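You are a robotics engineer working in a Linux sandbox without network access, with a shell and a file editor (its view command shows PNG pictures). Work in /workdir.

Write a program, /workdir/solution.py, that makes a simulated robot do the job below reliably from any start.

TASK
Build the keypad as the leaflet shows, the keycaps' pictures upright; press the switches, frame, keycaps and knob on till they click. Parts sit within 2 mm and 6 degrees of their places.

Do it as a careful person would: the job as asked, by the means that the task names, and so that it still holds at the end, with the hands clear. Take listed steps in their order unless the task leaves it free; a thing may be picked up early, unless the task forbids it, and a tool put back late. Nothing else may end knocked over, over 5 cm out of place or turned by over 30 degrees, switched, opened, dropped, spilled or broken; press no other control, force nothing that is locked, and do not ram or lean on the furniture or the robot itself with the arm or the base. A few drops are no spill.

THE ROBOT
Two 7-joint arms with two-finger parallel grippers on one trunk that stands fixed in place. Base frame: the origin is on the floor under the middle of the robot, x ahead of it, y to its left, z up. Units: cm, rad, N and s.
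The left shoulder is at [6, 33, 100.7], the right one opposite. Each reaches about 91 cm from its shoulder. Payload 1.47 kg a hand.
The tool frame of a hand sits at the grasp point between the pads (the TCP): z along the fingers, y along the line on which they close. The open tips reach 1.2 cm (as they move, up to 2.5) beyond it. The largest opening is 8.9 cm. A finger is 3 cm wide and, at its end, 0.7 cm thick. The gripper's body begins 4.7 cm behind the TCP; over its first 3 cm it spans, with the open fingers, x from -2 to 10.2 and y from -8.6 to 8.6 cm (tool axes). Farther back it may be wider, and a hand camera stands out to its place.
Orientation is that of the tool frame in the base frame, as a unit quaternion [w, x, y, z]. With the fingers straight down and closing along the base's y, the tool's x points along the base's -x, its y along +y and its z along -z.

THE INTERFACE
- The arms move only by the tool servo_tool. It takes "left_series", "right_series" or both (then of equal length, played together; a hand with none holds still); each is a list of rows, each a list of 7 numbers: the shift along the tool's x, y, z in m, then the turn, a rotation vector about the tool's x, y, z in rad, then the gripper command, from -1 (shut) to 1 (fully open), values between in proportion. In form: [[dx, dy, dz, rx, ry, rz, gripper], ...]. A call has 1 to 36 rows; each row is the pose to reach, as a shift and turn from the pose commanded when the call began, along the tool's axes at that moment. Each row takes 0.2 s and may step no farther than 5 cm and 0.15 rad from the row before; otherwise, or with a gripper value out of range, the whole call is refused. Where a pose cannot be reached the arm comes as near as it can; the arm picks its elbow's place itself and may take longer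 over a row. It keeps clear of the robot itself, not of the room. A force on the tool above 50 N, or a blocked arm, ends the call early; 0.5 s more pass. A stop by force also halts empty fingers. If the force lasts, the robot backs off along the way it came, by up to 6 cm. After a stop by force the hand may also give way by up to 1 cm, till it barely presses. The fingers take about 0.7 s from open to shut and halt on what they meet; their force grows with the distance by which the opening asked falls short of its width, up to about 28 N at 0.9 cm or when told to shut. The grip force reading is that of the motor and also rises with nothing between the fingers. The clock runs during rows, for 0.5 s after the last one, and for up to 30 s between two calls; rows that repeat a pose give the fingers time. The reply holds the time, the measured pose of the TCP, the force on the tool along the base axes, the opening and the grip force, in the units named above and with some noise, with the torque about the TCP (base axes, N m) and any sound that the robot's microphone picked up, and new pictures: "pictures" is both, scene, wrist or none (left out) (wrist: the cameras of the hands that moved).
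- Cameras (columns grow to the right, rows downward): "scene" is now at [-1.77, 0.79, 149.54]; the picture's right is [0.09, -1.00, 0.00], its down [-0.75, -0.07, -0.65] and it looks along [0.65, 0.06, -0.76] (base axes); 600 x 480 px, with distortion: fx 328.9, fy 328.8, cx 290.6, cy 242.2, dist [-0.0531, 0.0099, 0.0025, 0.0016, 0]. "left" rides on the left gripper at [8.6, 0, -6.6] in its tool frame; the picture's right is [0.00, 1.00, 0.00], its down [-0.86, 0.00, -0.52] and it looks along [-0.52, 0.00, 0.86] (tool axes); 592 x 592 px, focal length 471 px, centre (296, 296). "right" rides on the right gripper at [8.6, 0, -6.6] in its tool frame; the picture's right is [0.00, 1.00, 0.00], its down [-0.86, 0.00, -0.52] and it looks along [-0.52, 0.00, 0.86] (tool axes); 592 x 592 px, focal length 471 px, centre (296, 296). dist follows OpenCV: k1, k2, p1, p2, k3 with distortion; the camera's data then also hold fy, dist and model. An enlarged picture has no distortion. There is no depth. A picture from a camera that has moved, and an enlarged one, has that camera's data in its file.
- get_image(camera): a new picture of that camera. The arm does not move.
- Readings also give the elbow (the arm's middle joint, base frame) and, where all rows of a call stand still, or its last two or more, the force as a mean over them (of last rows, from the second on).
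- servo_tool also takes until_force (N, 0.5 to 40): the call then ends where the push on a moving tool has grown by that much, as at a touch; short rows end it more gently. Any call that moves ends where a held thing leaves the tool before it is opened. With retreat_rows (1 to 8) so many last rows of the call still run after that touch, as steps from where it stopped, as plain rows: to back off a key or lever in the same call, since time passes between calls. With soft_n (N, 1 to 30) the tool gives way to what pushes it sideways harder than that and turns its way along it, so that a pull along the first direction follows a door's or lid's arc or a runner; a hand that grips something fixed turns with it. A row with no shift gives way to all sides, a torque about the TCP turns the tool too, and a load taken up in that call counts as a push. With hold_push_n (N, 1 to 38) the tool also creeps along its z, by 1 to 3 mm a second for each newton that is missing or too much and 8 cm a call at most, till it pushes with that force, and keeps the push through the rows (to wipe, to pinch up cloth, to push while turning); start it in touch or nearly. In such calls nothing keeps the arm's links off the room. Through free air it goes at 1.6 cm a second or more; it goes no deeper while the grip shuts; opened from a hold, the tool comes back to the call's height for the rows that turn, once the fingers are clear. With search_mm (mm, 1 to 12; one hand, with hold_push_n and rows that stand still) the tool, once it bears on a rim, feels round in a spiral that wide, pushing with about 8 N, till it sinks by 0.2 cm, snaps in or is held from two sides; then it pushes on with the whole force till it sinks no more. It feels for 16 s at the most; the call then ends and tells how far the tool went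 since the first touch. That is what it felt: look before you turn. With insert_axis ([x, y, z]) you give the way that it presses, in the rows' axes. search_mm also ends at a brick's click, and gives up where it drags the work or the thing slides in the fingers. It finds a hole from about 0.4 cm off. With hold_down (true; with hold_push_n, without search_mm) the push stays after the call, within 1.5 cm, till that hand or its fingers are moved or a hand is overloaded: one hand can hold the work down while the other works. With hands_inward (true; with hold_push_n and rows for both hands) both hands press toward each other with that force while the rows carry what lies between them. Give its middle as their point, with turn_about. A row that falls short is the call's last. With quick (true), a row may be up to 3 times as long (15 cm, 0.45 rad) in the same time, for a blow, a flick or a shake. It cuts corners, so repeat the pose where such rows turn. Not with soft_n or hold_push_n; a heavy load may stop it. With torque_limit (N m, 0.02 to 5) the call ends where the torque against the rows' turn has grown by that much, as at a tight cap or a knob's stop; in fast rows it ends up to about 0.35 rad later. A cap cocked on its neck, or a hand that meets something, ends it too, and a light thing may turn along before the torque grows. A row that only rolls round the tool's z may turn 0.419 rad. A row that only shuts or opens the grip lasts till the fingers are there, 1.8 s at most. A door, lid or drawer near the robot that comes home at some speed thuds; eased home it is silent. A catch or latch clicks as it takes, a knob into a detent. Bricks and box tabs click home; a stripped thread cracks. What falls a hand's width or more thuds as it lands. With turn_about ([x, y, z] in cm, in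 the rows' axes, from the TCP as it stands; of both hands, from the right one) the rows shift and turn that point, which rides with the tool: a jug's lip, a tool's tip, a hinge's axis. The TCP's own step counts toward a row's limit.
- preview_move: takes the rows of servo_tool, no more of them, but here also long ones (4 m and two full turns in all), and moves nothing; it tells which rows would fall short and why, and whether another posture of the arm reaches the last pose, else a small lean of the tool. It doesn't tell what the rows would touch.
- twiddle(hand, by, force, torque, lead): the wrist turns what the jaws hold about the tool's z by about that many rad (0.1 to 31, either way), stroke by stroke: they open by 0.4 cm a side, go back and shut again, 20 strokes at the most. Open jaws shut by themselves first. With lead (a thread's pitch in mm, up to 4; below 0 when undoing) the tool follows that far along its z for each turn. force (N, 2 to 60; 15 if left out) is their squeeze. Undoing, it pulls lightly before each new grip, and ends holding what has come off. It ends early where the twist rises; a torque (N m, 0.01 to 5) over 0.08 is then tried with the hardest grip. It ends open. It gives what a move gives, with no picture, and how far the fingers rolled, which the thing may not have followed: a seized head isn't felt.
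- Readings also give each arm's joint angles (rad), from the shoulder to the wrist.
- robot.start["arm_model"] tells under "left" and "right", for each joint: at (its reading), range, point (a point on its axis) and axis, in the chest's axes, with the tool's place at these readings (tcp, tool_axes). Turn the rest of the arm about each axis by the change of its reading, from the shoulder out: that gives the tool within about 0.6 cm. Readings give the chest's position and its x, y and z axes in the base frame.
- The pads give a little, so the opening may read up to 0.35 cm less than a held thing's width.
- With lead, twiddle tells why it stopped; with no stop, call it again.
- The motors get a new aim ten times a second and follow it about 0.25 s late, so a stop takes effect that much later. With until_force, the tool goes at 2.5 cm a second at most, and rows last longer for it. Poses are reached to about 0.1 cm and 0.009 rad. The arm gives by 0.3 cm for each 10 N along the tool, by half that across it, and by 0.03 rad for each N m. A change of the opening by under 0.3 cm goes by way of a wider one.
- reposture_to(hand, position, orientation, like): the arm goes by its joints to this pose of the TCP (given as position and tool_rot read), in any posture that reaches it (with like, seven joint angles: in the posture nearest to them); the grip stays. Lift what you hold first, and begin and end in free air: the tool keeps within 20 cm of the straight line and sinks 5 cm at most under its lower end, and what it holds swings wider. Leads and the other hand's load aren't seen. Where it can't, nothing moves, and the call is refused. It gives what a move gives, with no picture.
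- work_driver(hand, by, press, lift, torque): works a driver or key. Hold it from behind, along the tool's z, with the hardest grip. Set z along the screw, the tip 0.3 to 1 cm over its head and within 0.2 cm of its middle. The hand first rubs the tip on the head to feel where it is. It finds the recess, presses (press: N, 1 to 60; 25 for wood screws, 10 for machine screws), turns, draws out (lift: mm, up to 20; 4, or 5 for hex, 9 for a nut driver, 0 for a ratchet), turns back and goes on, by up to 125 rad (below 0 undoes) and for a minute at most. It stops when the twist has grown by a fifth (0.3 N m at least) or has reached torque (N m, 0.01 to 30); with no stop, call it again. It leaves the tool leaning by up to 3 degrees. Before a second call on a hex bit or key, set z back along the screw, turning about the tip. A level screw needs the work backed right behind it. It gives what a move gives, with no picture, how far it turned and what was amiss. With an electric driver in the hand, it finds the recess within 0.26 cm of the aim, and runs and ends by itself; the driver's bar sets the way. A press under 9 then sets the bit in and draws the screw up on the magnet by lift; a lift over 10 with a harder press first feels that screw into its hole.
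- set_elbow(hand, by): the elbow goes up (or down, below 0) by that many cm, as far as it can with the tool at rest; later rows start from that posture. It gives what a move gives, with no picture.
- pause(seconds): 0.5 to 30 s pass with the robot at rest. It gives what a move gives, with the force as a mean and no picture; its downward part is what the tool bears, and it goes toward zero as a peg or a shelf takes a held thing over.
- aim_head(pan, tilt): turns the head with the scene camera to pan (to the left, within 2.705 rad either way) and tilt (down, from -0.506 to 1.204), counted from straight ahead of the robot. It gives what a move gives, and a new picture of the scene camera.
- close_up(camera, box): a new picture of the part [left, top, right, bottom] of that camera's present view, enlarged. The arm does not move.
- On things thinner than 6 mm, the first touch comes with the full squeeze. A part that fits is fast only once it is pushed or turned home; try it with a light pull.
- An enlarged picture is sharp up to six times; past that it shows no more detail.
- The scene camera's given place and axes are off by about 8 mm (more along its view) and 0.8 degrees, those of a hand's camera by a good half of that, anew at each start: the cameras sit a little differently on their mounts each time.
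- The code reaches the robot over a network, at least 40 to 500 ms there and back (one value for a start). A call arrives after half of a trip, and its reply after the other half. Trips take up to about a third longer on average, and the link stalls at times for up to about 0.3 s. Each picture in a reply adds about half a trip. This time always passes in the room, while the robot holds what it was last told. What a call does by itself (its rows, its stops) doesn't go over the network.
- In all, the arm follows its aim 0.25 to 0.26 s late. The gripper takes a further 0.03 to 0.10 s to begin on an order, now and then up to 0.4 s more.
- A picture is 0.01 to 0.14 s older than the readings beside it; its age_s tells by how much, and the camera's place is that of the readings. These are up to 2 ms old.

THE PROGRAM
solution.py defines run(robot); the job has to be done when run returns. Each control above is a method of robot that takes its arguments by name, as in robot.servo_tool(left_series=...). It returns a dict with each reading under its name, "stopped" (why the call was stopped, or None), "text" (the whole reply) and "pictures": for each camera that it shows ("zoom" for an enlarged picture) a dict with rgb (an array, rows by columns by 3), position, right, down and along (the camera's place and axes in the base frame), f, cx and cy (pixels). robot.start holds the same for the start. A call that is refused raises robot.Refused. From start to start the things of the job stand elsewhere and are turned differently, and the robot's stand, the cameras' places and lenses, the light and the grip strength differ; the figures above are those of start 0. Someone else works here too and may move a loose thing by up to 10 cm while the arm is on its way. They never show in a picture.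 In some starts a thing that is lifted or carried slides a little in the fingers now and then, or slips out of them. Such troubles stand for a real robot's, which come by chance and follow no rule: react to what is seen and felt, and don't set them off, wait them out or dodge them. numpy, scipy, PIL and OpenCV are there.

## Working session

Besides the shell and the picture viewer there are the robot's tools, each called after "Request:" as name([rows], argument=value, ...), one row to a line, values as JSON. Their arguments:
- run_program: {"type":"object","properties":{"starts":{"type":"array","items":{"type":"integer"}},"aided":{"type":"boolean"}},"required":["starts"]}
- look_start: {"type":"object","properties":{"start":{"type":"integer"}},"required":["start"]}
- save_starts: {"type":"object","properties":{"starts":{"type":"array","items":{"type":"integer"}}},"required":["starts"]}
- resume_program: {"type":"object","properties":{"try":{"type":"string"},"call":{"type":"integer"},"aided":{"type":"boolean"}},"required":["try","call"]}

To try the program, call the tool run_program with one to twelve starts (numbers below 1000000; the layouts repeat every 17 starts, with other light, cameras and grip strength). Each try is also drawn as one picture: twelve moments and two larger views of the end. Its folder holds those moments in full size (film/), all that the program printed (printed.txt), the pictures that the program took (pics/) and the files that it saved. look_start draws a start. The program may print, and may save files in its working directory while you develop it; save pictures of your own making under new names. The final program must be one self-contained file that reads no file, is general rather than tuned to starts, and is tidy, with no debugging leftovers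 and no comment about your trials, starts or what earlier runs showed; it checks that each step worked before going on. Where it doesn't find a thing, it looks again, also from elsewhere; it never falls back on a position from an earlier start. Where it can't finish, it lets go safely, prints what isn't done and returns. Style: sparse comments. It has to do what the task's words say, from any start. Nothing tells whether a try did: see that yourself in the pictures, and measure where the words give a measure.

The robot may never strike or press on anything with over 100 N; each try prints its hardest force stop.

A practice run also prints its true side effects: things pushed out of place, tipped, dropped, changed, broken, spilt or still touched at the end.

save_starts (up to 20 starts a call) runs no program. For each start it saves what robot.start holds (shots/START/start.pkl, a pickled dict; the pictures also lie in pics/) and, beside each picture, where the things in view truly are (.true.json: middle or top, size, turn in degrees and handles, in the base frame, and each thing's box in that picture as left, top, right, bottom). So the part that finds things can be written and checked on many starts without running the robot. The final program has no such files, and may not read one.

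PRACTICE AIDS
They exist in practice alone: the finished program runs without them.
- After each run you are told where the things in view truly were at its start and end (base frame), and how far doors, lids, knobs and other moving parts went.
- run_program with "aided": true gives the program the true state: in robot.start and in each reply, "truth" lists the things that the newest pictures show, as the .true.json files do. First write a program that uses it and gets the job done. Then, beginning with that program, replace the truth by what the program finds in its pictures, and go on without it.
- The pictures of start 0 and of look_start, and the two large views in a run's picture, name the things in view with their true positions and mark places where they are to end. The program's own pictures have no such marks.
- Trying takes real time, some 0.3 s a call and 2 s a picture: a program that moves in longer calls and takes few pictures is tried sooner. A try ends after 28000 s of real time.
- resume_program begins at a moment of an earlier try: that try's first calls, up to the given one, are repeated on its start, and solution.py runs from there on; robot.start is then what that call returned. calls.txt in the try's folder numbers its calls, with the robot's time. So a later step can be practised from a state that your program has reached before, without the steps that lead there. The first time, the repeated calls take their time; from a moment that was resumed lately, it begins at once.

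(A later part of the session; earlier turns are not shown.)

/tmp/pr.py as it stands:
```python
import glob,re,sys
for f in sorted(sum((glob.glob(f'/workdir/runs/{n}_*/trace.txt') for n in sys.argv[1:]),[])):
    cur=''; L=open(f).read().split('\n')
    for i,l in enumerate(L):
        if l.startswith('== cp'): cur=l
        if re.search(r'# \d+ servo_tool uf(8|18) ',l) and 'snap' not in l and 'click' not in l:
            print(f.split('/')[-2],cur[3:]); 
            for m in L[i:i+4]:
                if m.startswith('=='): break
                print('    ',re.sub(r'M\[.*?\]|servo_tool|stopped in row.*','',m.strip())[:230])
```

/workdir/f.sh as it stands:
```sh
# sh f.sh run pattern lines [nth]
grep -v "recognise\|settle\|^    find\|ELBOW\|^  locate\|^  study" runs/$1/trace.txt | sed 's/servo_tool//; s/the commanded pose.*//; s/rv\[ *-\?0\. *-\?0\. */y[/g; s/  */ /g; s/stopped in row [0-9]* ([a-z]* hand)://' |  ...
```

Request:
run_program(starts=[205,206,207,208,211,213,214,215,217,218,219,220], aided=true)

```text
start 205: the program ran to its end; ended at 1463 s after 764 calls; force stops 0; side effects: none; picture: runs/030_start205/film.png
truly, at the start (base frame, cm): keypad case middle [70.0, -6.0, 72.9], turned -90.0 degrees; damping pad middle [57.4, 18.1, 73.9], turned -88.0 degrees; circuit board middle [64.4, 18.3, 74.9], turned -88.0 degrees; brass plate middle [71.9, 18.5, 73.9], turned -88.0 degrees; key switch middle [75.6, -22.5, 72.8], turned 84.0 degrees; keycap middle [69.5, -18.6, 72.6], turned -81.0 degrees; key switch middle [52.2, -24.0, 72.8], turned -151.0 degrees; keycap middle [78.7, -7.6, 72.6], turned -5.0 degrees; key switch middle [72.0, -33.7, 72.8], turned 66.0 degrees; keycap middle [64.3, -1.2, 72.6], turned 79.0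 degrees; key switch middle [52.1, -9.9, 72.8], turned -57.0 degrees; keycap middle [56.5, -8.4, 72.6], turned -51.0 degrees; key switch middle [63.3, -33.8, 72.8], turned 120.0 degrees; keycap middle [59.5, -4.6, 72.6], turned 95.0 degrees; top frame middle [80.7, 18.7, 74.2], turned -88.0 degrees; volume knob middle [81.0, 1.6, 72.9], turned 109.0 degrees
truly, at the end (base frame, cm): keypad case middle [54.5, 2.3, 72.9], turned -98.0 degrees; circuit board middle [54.5, 2.3, 73.9], turned -98.0 degrees; brass plate middle [54.5, 2.3, 73.6], turned -99.0 degrees; key switch middle [54.7, 3.6, 74.0], turned 80.0 degrees; keycap middle [55.3, 7.4, 75.0], turned -98.0 degrees; key switch middle [55.0, 5.5, 74.0], turned -99.0 degrees; keycap middle [55.0, 5.5, 75.0], turned -98.0 degrees; key switch middle [54.4, 1.7, 74.0], turned 80.0 degrees; keycap middle [54.7, 3.6, 75.0], turned -99.0 degrees; key switch middle [55.3, 7.4, 74.0], turned -8.0 degrees; keycap middle [54.4, 1.7, 75.0], turned -99.0 degrees; key switch middle [54.1, -0.2, 74.0], turned -99.0 degrees; keycap middle [54.1, -0.2, 75.0], turned -99.0 degrees; top frame middle [54.5, 2.3, 73.9], turned -99.0 degrees; volume knob middle [53.8, -2.7, 74.8], turned 101.0 degrees; parts rest middle [69.4, 18.4, 72.9], turned -88.0 degrees
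the left hand did not get through (stopped in row 11 (left hand): the held thing left the tool; the commanded pose is now the measured one)
the right hand did not get through (stopped in row 17 (right hand): the held thing left the tool; the commanded pose is now the measured one)
the screen has slid in the fingers
The keypad is built.
calls 764 cpu 145

start 206: the program ran to its end; ended at 1148 s after 652 calls; force stops 0; side effects: none; picture: runs/030_start206/film.png
truly, at the start (base frame, cm): keypad case middle [57.4, 12.5, 72.9], turned 177.0 degrees; damping pad middle [53.9, 24.3, 73.9], turned -90.0 degrees; circuit board middle [60.9, 24.4, 74.9], turned -90.0 degrees; brass plate middle [68.4, 24.4, 73.9], turned -90.0 degrees; key switch middle [76.0, -12.2, 72.8], turned 53.0 degrees; keycap middle [62.1, -7.3, 72.6], turned -102.0 degrees; key switch middle [73.7, -23.8, 72.8], turned 1.0 degrees; keycap middle [68.8, 0.9, 72.6], turned -8.0 degrees; key switch middle [68.3, 8.0, 72.8], turned 81.0 degrees; keycap middle [78.0, -5.9, 72.6], turned -4.0 degrees; key switch middle [52.0, 1.4, 72.8], turned -107.0 degrees; keycap middle [68.5, -8.8, 72.6], turned 46.0 degrees; key switch middle [52.5, -15.1, 72.8], turned -80.0 degrees; keycap middle [58.8, 2.4, 72.6], turned 144.0 degrees; top frame middle [77.2, 24.5, 74.2], turned -90.0 degrees; volume knob middle [59.0, -11.7, 72.9], turned -144.0 degrees
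truly, at the end (base frame, cm): keypad case middle [58.1, 4.1, 72.9], turned -72.0 degrees; circuit board middle [58.2, 4.1, 73.9], turned -71.0 degrees; brass plate middle [58.2, 4.2, 73.6], turned -72.0 degrees; key switch middle [58.9, 1.8, 74.0], turned 108.0 degrees; keycap middle [56.6, 9.0, 75.0], turned -72.0 degrees; key switch middle [57.2, 7.2, 74.0], turned 18.0 degrees; keycap middle [57.2, 7.2, 75.0], turned -72.0 degrees; key switch middle [57.8, 5.4, 74.0], turned 108.0 degrees; keycap middle [57.8, 5.4, 75.0], turned -72.0 degrees; key switch middle [56.6, 9.0, 74.0], turned -72.0 degrees; keycap middle [58.4, 3.6, 75.0], turned -72.0 degrees; key switch middle [58.3, 3.6, 74.0], turned -73.0 degrees; keycap middle [58.9, 1.8, 75.0], turned -72.0 degrees; top frame middle [58.1, 4.1, 73.9], turned -71.0 degrees; volume knob middle [59.8, -0.6, 74.8], turned -126.0 degrees; parts rest middle [65.9, 24.4, 72.9], turned -90.0 degrees
the right hand did not arrive (None)
The keypad is built.
calls 652 cpu 85

start 207: the program ran to its end; ended at 1606 s after 785 calls; force stops 0; side effects: none; picture: runs/030_start207/film.png
truly, at the start (base frame, cm): keypad case middle [55.9, -43.1, 72.9], turned -135.0 degrees; damping pad middle [58.9, -18.3, 73.9], turned -127.0 degrees; circuit board middle [64.5, -22.4, 74.9], turned -127.0 degrees; brass plate middle [70.5, -26.9, 73.9], turned -127.0 degrees; key switch middle [37.3, -48.1, 72.8], turned 138.0 degrees; keycap middle [35.5, -64.9, 72.6], turned -123.0 degrees; key switch middle [50.0, -34.2, 72.8], turned 85.0 degrees; keycap middle [25.0, -57.5, 72.6], turned 143.0 degrees; key switch middle [50.5, -24.0, 72.8], turned -166.0 degrees; keycap middle [37.7, -55.1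, 72.6], turned 14.0 degrees; key switch middle [40.4, -50.2, 72.8], turned -107.0 degrees; keycap middle [29.4, -51.1, 72.6], turned 165.0 degrees; key switch middle [44.0, -60.6, 72.8], turned -15.0 degrees; keycap middle [62.5, -50.4, 72.6], turned 90.0 degrees; top frame middle [77.6, -32.2, 74.2], turned -127.0 degrees; volume knob middle [44.8, -43.3, 72.9], turned -138.0 degrees
truly, at the end (base frame, cm): keypad case middle [54.6, -37.5, 72.9], turned -107.0 degrees; damping pad middle [54.7, -37.5, 72.6], turned -106.0 degrees; circuit board middle [54.7, -37.6, 73.9], turned -107.0 degrees; brass plate middle [54.7, -37.6, 73.6], turned -107.0 degrees; keycap middle [56.2, -32.7, 75.0], turned -108.0 degrees; key switch middle [54.0, -40.0, 74.0], turned 164.0 degrees; keycap middle [55.6, -34.5, 75.0], turned -107.0 degrees; key switch middle [56.2, -32.7, 74.0], turned 165.0 degrees; keycap middle [55.1, -36.3, 75.0], turned -107.0 degrees; key switch middle [54.5, -38.2, 74.0], turned -107.0 degrees; keycap middle [54.5, -38.2, 75.0], turned -107.0 degrees; keycap middle [54.0, -40.0, 75.0], turned -107.0 degrees; top frame middle [54.6, -37.5, 73.9], turned -107.0 degrees; volume knob middle [53.2, -42.4, 74.8], turned -124.0 degrees; parts rest middle [68.5, -25.4, 72.9], turned -127.0 degrees
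the right hand did not arrive (stopped in row 4 (right hand): the held thing left the tool; the commanded pose is now the measured one)
the right hand did not get through (stopped in row 1 (right hand): the held thing left the tool; the commanded pose is now the measured one)
the fingers met something beside the microphone
The keypad is built.
calls 785 cpu 171

start 208: the program ran to its end; ended at 1328 s after 709 calls; force stops 0; side effects: none; picture: runs/030_start208/film.png
truly, at the start (base frame, cm): keypad case middle [70.0, -6.0, 72.9], turned -90.0 degrees; damping pad middle [57.0, 15.1, 73.9], turned -68.0 degrees; circuit board middle [63.5, 17.7, 74.9], turned -68.0 degrees; brass plate middle [70.4, 20.6, 73.9], turned -68.0 degrees; key switch middle [61.5, 2.7, 72.8], turned -108.0 degrees; keycap middle [54.9, -38.4, 72.6], turned 164.0 degrees; key switch middle [53.9, 4.9, 72.8], turned -68.0 degrees; keycap middle [74.1, -36.3, 72.6], turned -175.0 degrees; key switch middle [62.2, -9.7, 72.8], turned -57.0 degrees; keycap middle [64.3, -27.9, 72.6], turned -124.0 degrees; key switch middle [76.2, -21.3, 72.8], turned -125.0 degrees; keycap middle [76.0, -28.0, 72.6], turned 7.0 degrees; key switch middle [79.9, -0.4, 72.8], turned 55.0 degrees; keycap middle [63.8, -4.2, 72.6], turned -32.0 degrees; top frame middle [78.5, 23.9, 74.2], turned -68.0 degrees; volume knob middle [53.4, -16.9, 72.9], turned -18.0 degrees
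truly, at the end (base frame, cm): keypad case middle [55.7, -6.9, 72.9], turned -102.0 degrees; circuit board middle [55.7, -6.9, 73.9], turned -101.0 degrees; brass plate middle [55.7, -6.9, 73.6], turned -102.0 degrees; key switch middle [56.7, -1.9, 74.0], turned -101.0 degrees; keycap middle [56.7, -1.9, 75.0], turned -101.0 degrees; key switch middle [55.2, -9.4, 74.0], turned -102.0 degrees; keycap middle [56.3, -3.8, 75.0], turned -101.0 degrees; key switch middle [56.3, -3.8, 74.0], turned -11.0 degrees; key switch middle [55.9, -5.6, 74.0], turned 168.0 degrees; keycap middle [55.5, -7.5, 75.0], turned -102.0 degrees; key switch middle [55.5, -7.5, 74.0], turned 78.0 degrees; keycap middle [55.2, -9.4, 75.0], turned -102.0 degrees; top frame middle [55.7, -6.9, 73.9], turned -102.0 degrees; volume knob middle [54.7, -11.9, 74.8], turned -29.0 degrees; parts rest middle [68.1, 19.6, 72.9], turned -68.0 degrees; thumb nut middle [79.5, 58.0, 72.9], turned -90.0 degrees
the left hand did not get through (stopped in row 16 (left hand): the held thing left the tool; the commanded pose is now the measured one)
The keypad is built.
calls 709 cpu 151

start 211: the program ran to its end; ended at 1282 s after 588 calls; force stops 0; side effects: none; picture: runs/030_start211/film.png
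truly, at the start (base frame, cm): keypad case middle [63.3, 1.7, 72.9], turned -172.0 degrees; damping pad middle [54.5, 28.9, 73.9], turned -98.0 degrees; circuit board middle [61.4, 27.9, 74.9], turned -98.0 degrees; brass plate middle [68.9, 27.0, 73.9], turned -98.0 degrees; key switch middle [58.4, -14.7, 72.8], turned 117.0 degrees; keycap middle [65.0, -18.1, 72.6], turned -42.0 degrees; key switch middle [54.8, -27.1, 72.8], turned 25.0 degrees; keycap middle [51.5, -19.4, 72.6], turned 48.0 degrees; key switch middle [80.4, -5.1, 72.8], turned -18.0 degrees; keycap middle [59.8, -5.6, 72.6], turned 134.0 degrees; key switch middle [67.7, -13.7, 72.8], turned -91.0 degrees; keycap middle [62.4, -31.7, 72.6], turned -136.0 degrees; key switch middle [59.3, -19.4, 72.8], turned -51.0 degrees; keycap middle [78.4, 13.0, 72.6], turned -156.0 degrees; top frame middle [77.6, 25.8, 74.2], turned -98.0 degrees; volume knob middle [61.0, 8.8, 72.9], turned 91.0 degrees
truly, at the end (base frame, cm): keypad case middle [54.0, -0.4, 72.9], turned -96.0 degrees; circuit board middle [54.0, -0.4, 73.9], turned -96.0 degrees; brass plate middle [54.0, -0.4, 73.6], turned -96.0 degrees; key switch middle [54.3, 2.8, 74.0], turned 173.0 degrees; keycap middle [54.5, 4.7, 75.0], turned -96.0 degrees; key switch middle [54.5, 4.7, 74.0], turned 83.0 degrees; keycap middle [54.3, 2.8, 75.0], turned -97.0 degrees; key switch middle [53.7, -2.9, 74.0], turned -6.0 degrees; keycap middle [54.1, 0.9, 75.0], turned -97.0 degrees; key switch middle [54.1, 0.9, 74.0], turned -97.0 degrees; keycap middle [53.9, -1.0, 75.0], turned -96.0 degrees; key switch middle [53.9, -1.0, 74.0], turned -6.0 degrees; keycap middle [53.7, -2.9, 75.0], turned -96.0 degrees; top frame middle [54.0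, -0.4, 73.9], turned -96.0 degrees; volume knob middle [53.5, -5.4, 74.8], turned 55.0 degrees; parts rest middle [66.4, 27.3, 72.9], turned -98.0 degrees
The keypad is built.
calls 588 cpu 79

start 213: the program ran to its end; ended at 1417 s after 682 calls; force stops 0; side effects: none; picture: runs/030_start213/film.png
truly, at the start (base frame, cm): keypad case middle [70.0, 4.0, 72.9], turned -90.0 degrees; damping pad middle [55.3, 23.8, 73.9], turned -76.0 degrees; circuit board middle [62.1, 25.5, 74.9], turned -76.0 degrees; brass plate middle [69.3, 27.4, 73.9], turned -76.0 degrees; key switch middle [61.5, -15.5, 72.8], turned -71.0 degrees; keycap middle [50.3, 7.9, 72.6], turned 60.0 degrees; key switch middle [77.3, -11.5, 72.8], turned -154.0 degrees; keycap middle [58.4, 8.8, 72.6], turned -74.0 degrees; key switch middle [60.2, -2.7, 72.8], turned -21.0 degrees; keycap middle [62.0, -31.1, 72.6], turned -26.0 degrees; key switch middle [60.5, -10.0, 72.8], turned -107.0 degrees; keycap middle [68.0, -35.4, 72.6], turned 171.0 degrees; key switch middle [68.2, -21.6, 72.8], turned -103.0 degrees; keycap middle [57.6, -25.4, 72.6], turned -159.0 degrees; top frame middle [77.9, 29.6, 74.2], turned -76.0 degrees; volume knob middle [83.3, -24.5, 72.9], turned 174.0 degrees
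truly, at the end (base frame, cm): keypad case middle [56.1, -2.0, 72.9], turned -86.0 degrees; circuit board middle [56.2, -2.0, 73.9], turned -86.0 degrees; brass plate middle [56.1, -2.0, 73.6], turned -86.0 degrees; key switch middle [56.1, -0.7, 74.0], turned -85.0 degrees; keycap middle [55.8, 3.1, 75.0], turned -86.0 degrees; key switch middle [56.3, -4.5, 74.0], turned -178.0 degrees; keycap middle [55.9, 1.2, 75.0], turned -86.0 degrees; key switch middle [55.8, 3.1, 74.0], turned -85.0 degrees; keycap middle [56.1, -0.7, 75.0], turned -86.0 degrees; key switch middle [55.9, 1.2, 74.0], turned -177.0 degrees; keycap middle [56.2, -2.6, 75.0], turned -87.0 degrees; key switch middle [56.2, -2.6, 74.0], turned -87.0 degrees; keycap middle [56.3, -4.5, 75.0], turned -86.0 degrees; top frame middle [56.1, -2.0, 73.9], turned -86.0 degrees; volume knob middle [56.5, -7.0, 74.8], turned -152.0 degrees; parts rest middle [66.9, 26.8, 72.9], turned -76.0 degrees
the left hand did not get through (stopped in row 9 (left hand): the held thing left the tool; the commanded pose is now the measured one)
The keypad is built.
calls 682 cpu 194

start 214: the program ran to its end; ended at 1107 s after 616 calls; force stops 0; side effects: none; picture: runs/030_start214/film.png
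truly, at the start (base frame, cm): keypad case middle [70.0, -6.0, 72.9], turned -90.0 degrees; damping pad middle [56.1, 19.2, 73.9], turned -87.0 degrees; circuit board middle [63.1, 19.6, 74.9], turned -87.0 degrees; brass plate middle [70.6, 20.0, 73.9], turned -87.0 degrees; key switch middle [73.5, -20.2, 72.8], turned -146.0 degrees; keycap middle [72.0, -31.4, 72.6], turned 110.0 degrees; key switch middle [71.8, 8.0, 72.8], turned -87.0 degrees; keycap middle [53.5, -21.2, 72.6], turned 120.0 degrees; key switch middle [61.3, 0.3, 72.8], turned 32.0 degrees; keycap middle [81.2, -0.7, 72.6], turned 106.0 degrees; key switch middle [62.2, -22.3, 72.8], turned -117.0 degrees; keycap middle [83.2, -20.6, 72.6], turned 64.0 degrees; key switch middle [54.1, -4.4, 72.8], turned -149.0 degrees; keycap middle [55.8, -35.8, 72.6], turned -9.0 degrees; top frame middle [79.4, 20.4, 74.2], turned -87.0 degrees; volume knob middle [59.5, -6.6, 72.9], turned 96.0 degrees
truly, at the end (base frame, cm): keypad case middle [55.3, 2.6, 72.9], turned -96.0 degrees; circuit board middle [55.4, 2.6, 73.9], turned -96.0 degrees; brass plate middle [55.4, 2.6, 73.6], turned -96.0 degrees; key switch middle [55.3, 2.0, 74.0], turned -95.0 degrees; keycap middle [55.9, 7.7, 75.0], turned -95.0 degrees; key switch middle [55.9, 7.7, 74.0], turned -6.0 degrees; keycap middle [55.7, 5.8, 75.0], turned -96.0 degrees; key switch middle [55.7, 5.8, 74.0], turned -7.0 degrees; keycap middle [55.5, 3.9, 75.0], turned -96.0 degrees; key switch middle [55.5, 3.9, 74.0], turned -96.0 degrees; keycap middle [55.3, 2.0, 75.0], turned -96.0 degrees; key switch middle [55.1, 0.1, 74.0], turned 173.0 degrees; keycap middle [55.1, 0.1, 75.0], turned -96.0 degrees; top frame middle [55.3, 2.6,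 73.9], turned -96.0 degrees; volume knob middle [54.9, -2.4, 74.8], turned 60.0 degrees; parts rest middle [68.1, 19.8, 72.9], turned -87.0 degrees
The keypad is built.
calls 616 cpu 88

start 215: the program ran to its end; ended at 1713 s after 803 calls; force stops 0; side effects: none; picture: runs/030_start215/film.png
truly, at the start (base frame, cm): keypad case middle [64.9, 0.9, 72.9], turned 88.0 degrees; damping pad middle [55.9, 29.5, 73.9], turned -114.0 degrees; circuit board middle [62.3, 26.7, 74.9], turned -114.0 degrees; brass plate middle [69.2, 23.6, 73.9], turned -114.0 degrees; key switch middle [82.5, 2.1, 72.8], turned -15.0 degrees; keycap middle [64.2, -22.4, 72.6], turned -156.0 degrees; key switch middle [54.7, -8.7, 72.8], turned 124.0 degrees; keycap middle [71.3, -21.4, 72.6], turned 8.0 degrees; key switch middle [57.7, -25.0, 72.8], turned 81.0 degrees; keycap middle [75.0, -29.5, 72.6], turned -21.0 degrees; key switch middle [75.8, -13.6, 72.8], turned -106.0 degrees; keycap middle [56.4, -15.2, 72.6], turned 125.0 degrees; key switch middle [56.8, 3.9, 72.8], turned 91.0 degrees; keycap middle [76.7, -21.3, 72.6], turned -20.0 degrees; top frame middle [77.3, 20.1, 74.2], turned -114.0 degrees; volume knob middle [49.7, 4.1, 72.9], turned -112.0 degrees
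truly, at the end (base frame, cm): keypad case middle [57.1, 2.8, 72.9], turned -94.0 degrees; circuit board middle [57.1, 2.7, 73.9], turned -94.0 degrees; brass plate middle [57.1, 2.7, 73.6], turned -94.0 degrees; key switch middle [57.3, 5.9, 74.0], turned -4.0 degrees; keycap middle [57.4, 7.8, 75.0], turned -93.0 degrees; key switch middle [57.1, 2.1, 74.0], turned 174.0 degrees; keycap middle [57.3, 5.9, 75.0], turned -93.0 degrees; key switch middle [57.4, 7.8, 74.0], turned -94.0 degrees; keycap middle [57.2, 4.0, 75.0], turned -94.0 degrees; key switch middle [56.9, 0.2, 74.0], turned -94.0 degrees; keycap middle [57.1, 2.1, 75.0], turned -93.0 degrees; key switch middle [57.2, 4.0, 74.0], turned 86.0 degrees; keycap middle [56.9, 0.2, 75.0], turned -94.0 degrees; top frame middle [57.1, 2.8, 73.9], turned -93.0 degrees; volume knob middle [56.8, -2.3, 74.8], turned 154.0 degrees; parts rest middle [66.9, 24.6, 72.9], turned -114.0 degrees
the plate has moved
the right hand did not get through (stopped in row 9 (right hand): the held thing left the tool; the commanded pose is now the measured one)
the frame has slid in the fingers
The keypad is built.
calls 803 cpu 124

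start 217: the program ran to its end; ended at 1035 s after 591 calls; force stops 0; side effects: none; picture: runs/030_start217/film.png
truly, at the start (base frame, cm): keypad case middle [55.9, -43.1, 72.9], turned -135.0 degrees; damping pad middle [60.9, -14.9, 73.9], turned -135.0 degrees; circuit board middle [65.9, -19.8, 74.9], turned -135.0 degrees; brass plate middle [71.2, -25.1, 73.9], turned -135.0 degrees; key switch middle [45.6, -67.3, 72.8], turned 96.0 degrees; keycap middle [32.9, -52.1, 72.6], turned -85.0 degrees; key switch middle [30.8, -42.7, 72.8], turned -15.0 degrees; keycap middle [50.5, -37.9, 72.6], turned 126.0 degrees; key switch middle [59.9, -66.1, 72.8], turned 12.0 degrees; keycap middle [38.7, -43.3, 72.6], turned 28.0 degrees; key switch middle [42.5, -50.2, 72.8], turned -168.0 degrees; keycap middle [35.9, -49.6, 72.6], turned -52.0 degrees; key switch middle [46.5, -30.2, 72.8], turned -4.0 degrees; keycap middle [58.1, -32.6, 72.6], turned -111.0 degrees; top frame middle [77.5, -31.3, 74.2], turned -135.0 degrees; volume knob middle [50.7, -58.7, 72.9], turned -77.0 degrees
truly, at the end (base frame, cm): keypad case middle [61.5, -53.8, 72.9], turned -119.0 degrees; damping pad middle [61.5, -53.9, 72.6], turned -119.0 degrees; circuit board middle [61.5, -53.9, 73.9], turned -119.0 degrees; brass plate middle [61.5, -53.9, 73.6], turned -119.0 degrees; key switch middle [62.1, -52.8, 74.0], turned 150.0 degrees; keycap middle [64.0, -49.4, 75.0], turned -120.0 degrees; key switch middle [63.1, -51.1, 74.0], turned -31.0 degrees; keycap middle [63.1, -51.1, 75.0], turned -120.0 degrees; key switch middle [61.2, -54.4, 74.0], turned -30.0 degrees; keycap middle [62.1, -52.8, 75.0], turned -120.0 degrees; key switch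 middle [60.3, -56.1, 74.0], turned 150.0 degrees; keycap middle [61.2, -54.4, 75.0], turned -119.0 degrees; key switch middle [64.0, -49.4, 74.0], turned -31.0 degrees; keycap middle [60.3, -56.1, 75.0], turned -120.0 degrees; top frame middle [61.5, -53.8, 73.9], turned -119.0 degrees; volume knob middle [59.1, -58.3, 74.8], turned -76.0 degrees
the switch has slid in the fingers
the switch is not where it was
The keypad is built.
calls 591 cpu 69

start 218: the program ran to its end; ended at 1918 s after 958 calls; force stops 0; side effects: none; picture: runs/030_start218/film.png
truly, at the start (base frame, cm): keypad case middle [57.2, 8.1, 72.9], turned 30.0 degrees; damping pad middle [57.1, 30.7, 73.9], turned -107.0 degrees; circuit board middle [63.8, 28.6, 74.9], turned -107.0 degrees; brass plate middle [70.9, 26.3, 73.9], turned -107.0 degrees; key switch middle [60.0, -13.4, 72.8], turned 131.0 degrees; keycap middle [84.3, 6.7, 72.6], turned -117.0 degrees; key switch middle [70.2, 3.4, 72.8], turned 0.0 degrees; keycap middle [77.5, -28.4, 72.6], turned -130.0 degrees; key switch middle [80.0, -4.3, 72.8], turned -156.0 degrees; keycap middle [73.2, -15.3, 72.6], turned -147.0 degrees; key switch middle [59.1, -7.1, 72.8], turned -78.0 degrees; keycap middle [64.2, -1.7, 72.6], turned 24.0 degrees; key switch middle [57.6, -22.5, 72.8], turned -118.0 degrees; keycap middle [70.7, -21.7, 72.6], turned -114.0 degrees; top frame middle [79.3, 23.7, 74.2], turned -107.0 degrees; volume knob middle [52.9, -2.1, 72.9], turned -127.0 degrees
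truly, at the end (base frame, cm): keypad case middle [57.2, 4.1, 72.9], turned -78.0 degrees; circuit board middle [57.2, 4.1, 73.9], turned -78.0 degrees; brass plate middle [57.2, 4.1, 73.6], turned -78.0 degrees; key switch middle [57.3, 3.5, 74.0], turned 102.0 degrees; keycap middle [56.1, 9.0, 75.0], turned -78.0 degrees; key switch middle [56.1, 9.1, 74.0], turned 103.0 degrees; keycap middle [56.5, 7.2, 75.0], turned -80.0 degrees; key switch middle [57.7, 1.6, 74.0], turned -168.0 degrees; keycap middle [56.9, 5.3, 75.0], turned -78.0 degrees; key switch middle [56.5, 7.2, 74.0], turned -78.0 degrees; keycap middle [57.3, 3.5, 75.0], turned -77.0 degrees; key switch middle [56.9, 5.3, 74.0], turned -79.0 degrees; keycap middle [57.7, 1.6, 75.0], turned -78.0 degrees; top frame middle [57.2, 4.1, 73.9], turned -78.0 degrees; volume knob middle [58.3, -0.9, 74.8], turned -26.0 degrees; parts rest middle [68.6, 27.1, 72.9], turned -107.0 degrees
the board does not lie flat in its place
the board does not lie flat in its place
the left hand did not get through (stopped in row 10 (left hand): the held thing left the tool; the commanded pose is now the measured one)
The keypad is built.
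calls 958 cpu 153

start 219: the program ran to its end; ended at 1320 s after 710 calls; force stops 0; side effects: none; picture: runs/030_start219/film.png
truly, at the start (base frame, cm): keypad case middle [70.0, 4.0, 72.9], turned -90.0 degrees; damping pad middle [56.7, 29.5, 73.9], turned -98.0 degrees; circuit board middle [63.6, 28.6, 74.9], turned -98.0 degrees; brass plate middle [71.0, 27.6, 73.9], turned -98.0 degrees; key switch middle [78.6, 8.2, 72.8], turned 43.0 degrees; keycap middle [58.0, -14.2, 72.6], turned -134.0 degrees; key switch middle [57.5, 9.4, 72.8], turned 65.0 degrees; keycap middle [62.1, -9.9, 72.6], turned 140.0 degrees; key switch middle [63.6, -0.9, 72.8], turned 127.0 degrees; keycap middle [57.4, 0.9, 72.6], turned -57.0 degrees; key switch middle [76.1, -1.9, 72.8], turned -75.0 degrees; keycap middle [69.8, 17.4, 72.6], turned -175.0 degrees; key switch middle [62.6, -19.5, 72.8], turned -104.0 degrees; keycap middle [74.2, -16.1, 72.6], turned -145.0 degrees; top frame middle [79.8, 26.4, 74.2], turned -98.0 degrees; volume knob middle [51.3, -0.8, 72.9], turned -59.0 degrees
truly, at the end (base frame, cm): keypad case middle [56.7, -1.7, 72.9], turned -93.0 degrees; circuit board middle [56.7, -1.8, 73.9], turned -93.0 degrees; brass plate middle [56.7, -1.7, 73.6], turned -93.0 degrees; key switch middle [56.7, -2.3, 74.0], turned 87.0 degrees; keycap middle [57.0, 3.4, 75.0], turned -93.0 degrees; keycap middle [56.9, 1.5, 75.0], turned -93.0 degrees; key switch middle [56.6, -4.2, 74.0], turned 178.0 degrees; keycap middle [56.8, -0.4, 75.0], turned -93.0 degrees; keycap middle [56.7, -2.3, 75.0], turned -92.0 degrees; keycap middle [56.6, -4.2, 75.0], turned -94.0 degrees; top frame middle [56.7, -1.7, 73.9],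 turned -93.0 degrees; volume knob middle [56.5, -6.8, 74.8], turned 28.0 degrees; parts rest middle [68.6, 27.9, 72.9], turned -98.0 degrees
the switch has slid in the fingers
the switch has moved
the switch has slid in the fingers
the switch has slid in the fingers
The keypad is built.
calls 710 cpu 137

start 220: the program ran to its end; ended at 1011 s after 604 calls; force stops 0; side effects: none; picture: runs/030_start220/film.png
truly, at the start (base frame, cm): keypad case middle [55.9, -43.1, 72.9], turned -135.0 degrees; damping pad middle [63.9, -16.9, 73.9], turned -127.0 degrees; circuit board middle [69.5, -21.1, 74.9], turned -127.0 degrees; brass plate middle [75.5, -25.6, 73.9], turned -127.0 degrees; key switch middle [49.5, -36.0, 72.8], turned 152.0 degrees; keycap middle [51.4, -60.8, 72.6], turned 96.0 degrees; key switch middle [35.5, -49.0, 72.8], turned -27.0 degrees; keycap middle [45.7, -51.0, 72.6], turned -15.0 degrees; key switch middle [37.2, -39.3, 72.8], turned -22.0 degrees; keycap middle [32.0, -47.3, 72.6], turned -55.0 degrees; key switch middle [46.4, -43.9, 72.8], turned -126.0 degrees; keycap middle [65.4, -34.4, 72.6], turned 108.0 degrees; key switch middle [37.0, -60.7, 72.8], turned -133.0 degrees; keycap middle [42.3, -36.4, 72.6], turned 154.0 degrees; top frame middle [82.5, -30.9, 74.2], turned -127.0 degrees; volume knob middle [45.2, -33.4, 72.9], turned 113.0 degrees
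truly, at the end (base frame, cm): keypad case middle [55.8, -33.4, 72.9], turned -104.0 degrees; damping pad middle [55.8, -33.5, 72.6], turned -105.0 degrees; circuit board middle [55.8, -33.4, 73.9], turned -104.0 degrees; brass plate middle [55.7, -33.4, 73.6], turned -104.0 degrees; keycap middle [57.0, -28.4, 75.0], turned -104.0 degrees; keycap middle [56.5, -30.3, 75.0], turned -104.0 degrees; keycap middle [56.0, -32.1, 75.0], turned -105.0 degrees; keycap middle [55.6, -34.0, 75.0], turned -104.0 degrees; keycap middle [55.1, -35.8, 75.0], turned -104.0 degrees; top frame middle [55.8, -33.4, 73.9], turned -104.0 degrees; volume knob middle [54.6, -38.3, 74.8], turned 99.0 degrees; parts rest middle [73.5, -24.1, 72.9], turned -127.0 degrees
The keypad is built.
calls 604 cpu 61
```

```bash
cd /workdir; export OMP_NUM_THREADS=1; grep -n -B7 -A6 "did not arrive (None)" runs/030_start206/trace.txt | grep -v settle | cut -c1-200 | head -40; echo; sh f.sh 030_start218 "install board" 75
```

```text
1-      # 1 reposture_to ELBOW [4.57, -35.24, 130.26]
2-      # 2 reposture_to ELBOW [4.57, -35.24, 130.26]
3-      # 3 reposture_to ELBOW [4.57, -35.24, 130.26]
4-    find 24 case [58.08 10.31 72.  ] 32 -> ([57.65 12.75 72.  ]rv[  0.    0.  176.5],0.803)
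5-      # 26 servo_tool right hand out of reach, approached as far as the arm can: row 1 (row 1: joint 7 at its end (1 is at the shoulder); short by 0.7 cm and 0.017 rad)
6-      # 27 servo_tool right hand out of reach, approached as far as the arm can: row 1 (row 1: joint 7 at its end (1 is at the shoulder); short by 0.7 cm and 0.0 rad)
7:  set_camera 27 TROUBLE the right hand did not arrive (None)
8-    find 47 case [54.76 14.21 72.  ] 32 -> ([56.5  12.76 72.  ]rv[  0.    0.  176.5],0.743)
9-    find 47 case [57.24  4.22 72.  ] 32 -> ([57.83 12.77 72.  ]rv[  0.    0.  176.5],0.727)
10-    find 47 case [52.34 -4.77 72.  ] 32 -> ([58.05 12.79 72.  ]rv[  0.    0.  176.5],0.840)
11-  set_camera 66 -> .
12-    find 66 pad [39.37 19.56 73.8 ] 32 -> ([54.04 24.29 73.8 ]rv[ 0.   0.  90.1],0.938)
13-    find 66 board [39.37 19.56 73.8 ] 32 -> ([61.06 24.31 73.8 ]rv[  0.    0.  -89.9],0.984)

== cp 136 t 284.0 install board
 refit 140 -> ([63.56 27.83 73.8 ]y[-107.4],0.639)
 confirm 140 board [63.56 27.71 73.8 ]y[-107.5] -> None
 take 143 board 4.675 L [63.56 27.71 73.8 ]y[-107.5] G(w1.21,l0.00) -> None
 fit sight [-0. -0. 0.]y[0.] 0.56
 fit sight [ 0.03 -0. -0.08]y[-0.] 0.06
 fit sight [-0. -0. 0.]y[-0.] 0.58
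 fit see_keypad [ 0.02 -0.03 0. ]y[0.] 0.92
 line_up 150 -> ([58.02 -0.14 75.53]rv[-113. -140.1 -0. ],.)
 feel 168 -4.300 0 0.850 -> 0.950
 feel 172 2.300 0 0.850 -> 0.670
 # 179 ufNone z4.23 F[0.3, 0.2, 1.1] M[0.01, 0.0, -0.01] w0.01
 sweep 179 -4.300 0 -> None
 feel 184 -4.300 0 0.850 -> 0.940
 feel 188 2.300 0 0.850 -> 0.660
 # 194 ufNone z4.15 F[1.1, 0.6, 2.4] M[0.04, -0.03, -0.03] w0.01
 sweep 194 -4.300 1 -> None
 feel 198 -4.300 0 0.850 -> 0.950
 feel 202 2.300 0 0.850 -> 0.660
 # 208 ufNone z4.12 F[-1.4, -1.9, 2.2] M[-0.01, 0.01, 0.05] w0.01
 sweep 208 -4.300 -1 -> None
 feel 212 -4.300 0 0.850 -> 0.920
 feel 216 2.300 0 0.850 -> 0.660
 # 223 ufNone z4.24 F[-0.6, 0.3, 1.1] M[0.0, 0.02, -0.01] w0.01
 sweep 223 -4.300 0 -> None
 feel 228 -4.300 0 0.850 -> 0.920
 feel 232 2.300 0 0.850 -> 0.600
 # 238 ufNone z4.15 F[1.1, 0.4, 2.0] M[0.07, -0.03, -0.07] w0.01
 sweep 238 -4.300 1 -> None
 feel 242 -4.300 0 0.850 -> 0.960
 feel 246 2.300 0 0.850 -> 0.660
 # 252 ufNone z4.15 F[-0.5, 0.5, 3.3] M[0.09, 0.01, 0.01] w0.01
 sweep 252 -4.300 -1 -> None
 feel 256 -4.300 0 0.850 -> 0.930
 feel 260 2.300 0 0.850 -> 0.670
 # 267 ufNone z4.21 F[-0.4, -0.7, 0.6] M[0.0, 0.01, 0.02] w0.01
 sweep 267 -4.300 0 -> None
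 feel 272 -4.300 0 0.850 -> 0.930
 feel 277 2.300 0 0.850 -> 0.410
 # 283 ufNone z4.15 F[1.4, 0.2, 2.3] M[0.03, 0.0, 0.0] w0.01
 sweep 283 -4.300 1 -> None
 feel 287 -4.300 0 0.850 -> 0.920
 feel 292 2.300 0 0.850 -> 0.390
 # 298 ufNone z4.18 F[-0.8, -0.7, 0.8] M[0.02, 0.05, 0.0] w0.01
 sweep 298 -4.300 -1 -> None
 feel 302 -4.300 0 0.850 -> 0.940
 feel 307 2.300 0 0.850 -> 0.420
 bed 307 TROUBLE the board does not lie flat in its place
== cp 310 t 623.8 g board
 perch 331 -> ([57.04 4.72 73.23]rv[ 3.2 3.6 -77.8],0.901)
== cp 331 t 675.2 install board
 feel 335 -4.300 0 0.850 -> 0.920
 feel 340 2.300 0 0.850 -> 0.400
 # 347 ufNone z4.21 F[-0.1, 0.0, 2.0] M[0.03, -0.02, -0.02] w0.0
 sweep 347 -4.300 0 -> None
 feel 352 -4.300 0 0.850 -> 0.940
 feel 357 2.300 0 0.850 -> 0.400
 # 363 ufNone z4.15 F[0.9, 0.7, 3.3] M[0.03, -0.01, -0.01] w0.0
 sweep 363 -4.300 1 -> None
 feel 367 -4.300 0 0.850 -> 0.930
 feel 372 2.300 0 0.850 -> 0.390
 # 378 ufNone z3.87 F[-1.1, -0.4, 2.3] M[0.05, 0.03, 0.02] w0.0
 sweep 378 -4.300 -1 -> None
 feel 382 -4.300 0 0.850 -> 0.700
 feel 387 2.300 0 0.850 -> 0.330
 # 394 ufNone z3.94 F[0.3, 1.5, 2.5] M[0.02, 0.02, 0.03] w0.0
 sweep 394 -4.300 0 -> None
 feel 399 -4.300 0 0.850 -> 0.680
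 feel 404 2.300 0 0.850 -> 0.320
 # 410 ufNone z3.92 F[1.3, 0.2, 2.2] M[0.04, 0.01, -0.03] w0.0
 sweep 410 -4.300 1 -> None
 feel 414 -4.300 0 0.850 -> 0.690
 feel 419 2.300 0 0.850 -> 0.300
 # 425 ufNone z3.88 F[-0.9, -1.0, 3.2] M[0.0, 0.01, 0.04] w0.0
 sweep 425 -4.300 -1 -> None
 feel 429 -4.300 0 0.850 -> 0.700
```

```bash
cd /workdir; export OMP_NUM_THREADS=1; python3 slips.py 030; grep -n "== cp\|TROUBLE\|pick_off\|pinch" runs/030_start207/trace.txt | sed -n 12,60p | cut -c1-150; python3 /tmp/pr.py 030
```

```text
030_start205 223 brass plate w3.59 way 18.0 z 5.0 -> None tilt None
030_start205 421 key switch w1.56 way 34.6 z 6.6 -> [73.7, 75.3] tilt 0
030_start207 171 brass plate w3.64 way 19.1 z 5.6 -> [73.4, 75.7] tilt 9
030_start207 382 keycap w1.78 way 6.8 z 5.0 -> [72.0, 73.1] tilt 0
030_start208 236 brass plate w3.57 way 29.2 z 4.9 -> [72.0, 74.5] tilt 40
030_start213 219 brass plate w3.61 way 14.1 z 5.2 -> [72.6, 74.3] tilt 6
030_start215 270 key switch w1.56 way 14.1 z 5.5 -> [71.6, 73.8] tilt 141
030_start218 717 top frame w1.5 way 13.2 z 5.2 -> None tilt None
160:== cp 304 t 668.3 install switch
171:== cp 326 t 706.9 install switch
182:== cp 347 t 744.6 install frame
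196:== cp 372 t 789.4 install microphone
207:== cp 386 t 814.5 g microphone
224:== cp 431 t 897.5 install microphone180
233:== cp 466 t 963.3 install microphone105
241:== cp 484 t 1000.6 install microphone105
244:  take 491 TROUBLE the fingers met something beside the microphone
245:== cp 494 t 1020.5 g microphone105
262:== cp 537 t 1105.9 install microphone105
271:== cp 555 t 1148.0 install microphone105
280:== cp 590 t 1216.0 install microphone
291:== cp 619 t 1274.0 install camera
298:== cp 637 t 1317.8 install camera
309:== cp 663 t 1365.8 install screen
320:== cp 686 t 1408.6 install chat
327:== cp 701 t 1441.7 install chat
338:== cp 723 t 1482.8 install exit
349:== cp 753 t 1534.6 install knob
030_start205 cp 736 t 1402.5 install knob
     # 750  uf8 z6.48 F[-0.2, 1.0, 1.4]  w2.03
     # 751  ufNone z5.41 F[0.6, 0.8, 0.5]  w2.03 / the left tool went since the first touch: [-0.09, 0.19, -1.01] / heard: snap / 
     truth case(-0.0,-0.1,z0.0-1.7,y1,t0) pad(-0.1,0.0,z0.5-0.7,y1,t0) board(-0.0,-0.1,z0.7-3.0,y1,t0) plate(-0.0,-0.1,z1.4-1.7,y-0,t0) switch(-1.4,-0.1,z1.2-2.8,y179,t0) keycap(-5.2,-0.1,z2.4-3.6,y1,t0) switch(-3.3,-0.1,z1.2-2.8,y-0,t
     fit see_keypad [-0.07 -0.04  0.  ]rv[ 0.  0. -0.] 0.84
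030_start217 cp 405 t 692.2 install frame
     # 422  uf8 z4.26 F[-0.3, 1.5, 0.4]  w5.39
     # 423  ufNone z3.96 F[0.9, 1.3, 0.5]  w5.39 / the right tool went since the first touch: [0.08, 0.11, -0.21] / heard: snap / 
     truth case(-0.1,0.0,z0.0-1.7,y0,t0) pad(-0.0,0.1,z0.5-0.7,y0,t0) board(-0.0,0.1,z0.7-3.0,y-1,t0) plate(-0.0,0.1,z1.4-1.7,y0,t0) switch(-1.4,0.0,z1.2-2.9,y-91,t0) switch(-3.2,0.0,z1.2-2.9,y88,t0) switch(0.5,0.0,z1.2-2.8,y89,t0) swi
030_start219 cp 527 t 991.2 install frame
     # 545  uf8 z4.13 F[0.8, 1.0, -0.2]  w5.37
     # 546  ufNone z3.92 F[-0.7, -1.6, 0.9]  w5.37 / the left tool went since the first touch: [-0.05, 0.04, -0.07] / heard: snap / 
     truth case(-0.0,0.0,z0.0-1.7,y0,t0) pad(0.1,-0.1,z0.5-0.7,y0,t0) board(0.1,0.0,z0.7-3.0,y0,t0) plate(-0.0,0.0,z1.4-1.7,y0,t0) switch(0.6,0.0,z1.2-2.8,y-180,t0) switch(-5.1,0.0,z1.2-2.9,y-91,t0) switch(2.5,0.0,z1.2-2.9,y-89,t0) swi
030_start220 cp 366 t 608.2 install frame
     # 386  uf8 z4.19 F[-1.3, 0.5, 0.3]  w5.4
     # 387  ufNone z3.92 F[1.1, -0.1, -0.6]  w5.4 / the right tool went since the first touch: [-0.18, 0.03, -0.26] / heard: snap / 
     truth case(0.0,-0.1,z0.0-1.7,y0,t0) pad(0.1,-0.1,z0.5-0.7,y-1,t0) board(0.1,-0.1,z0.7-3.0,y0,t0) plate(0.0,-0.1,z1.4-1.7,y0,t0) switch(-1.2,-0.1,z1.2-2.8,y0,t0) switch(2.6,-0.1,z1.2-2.8,y0,t0) switch(-5.1,-0.0,z1.2-2.8,y90,t0) swi
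```

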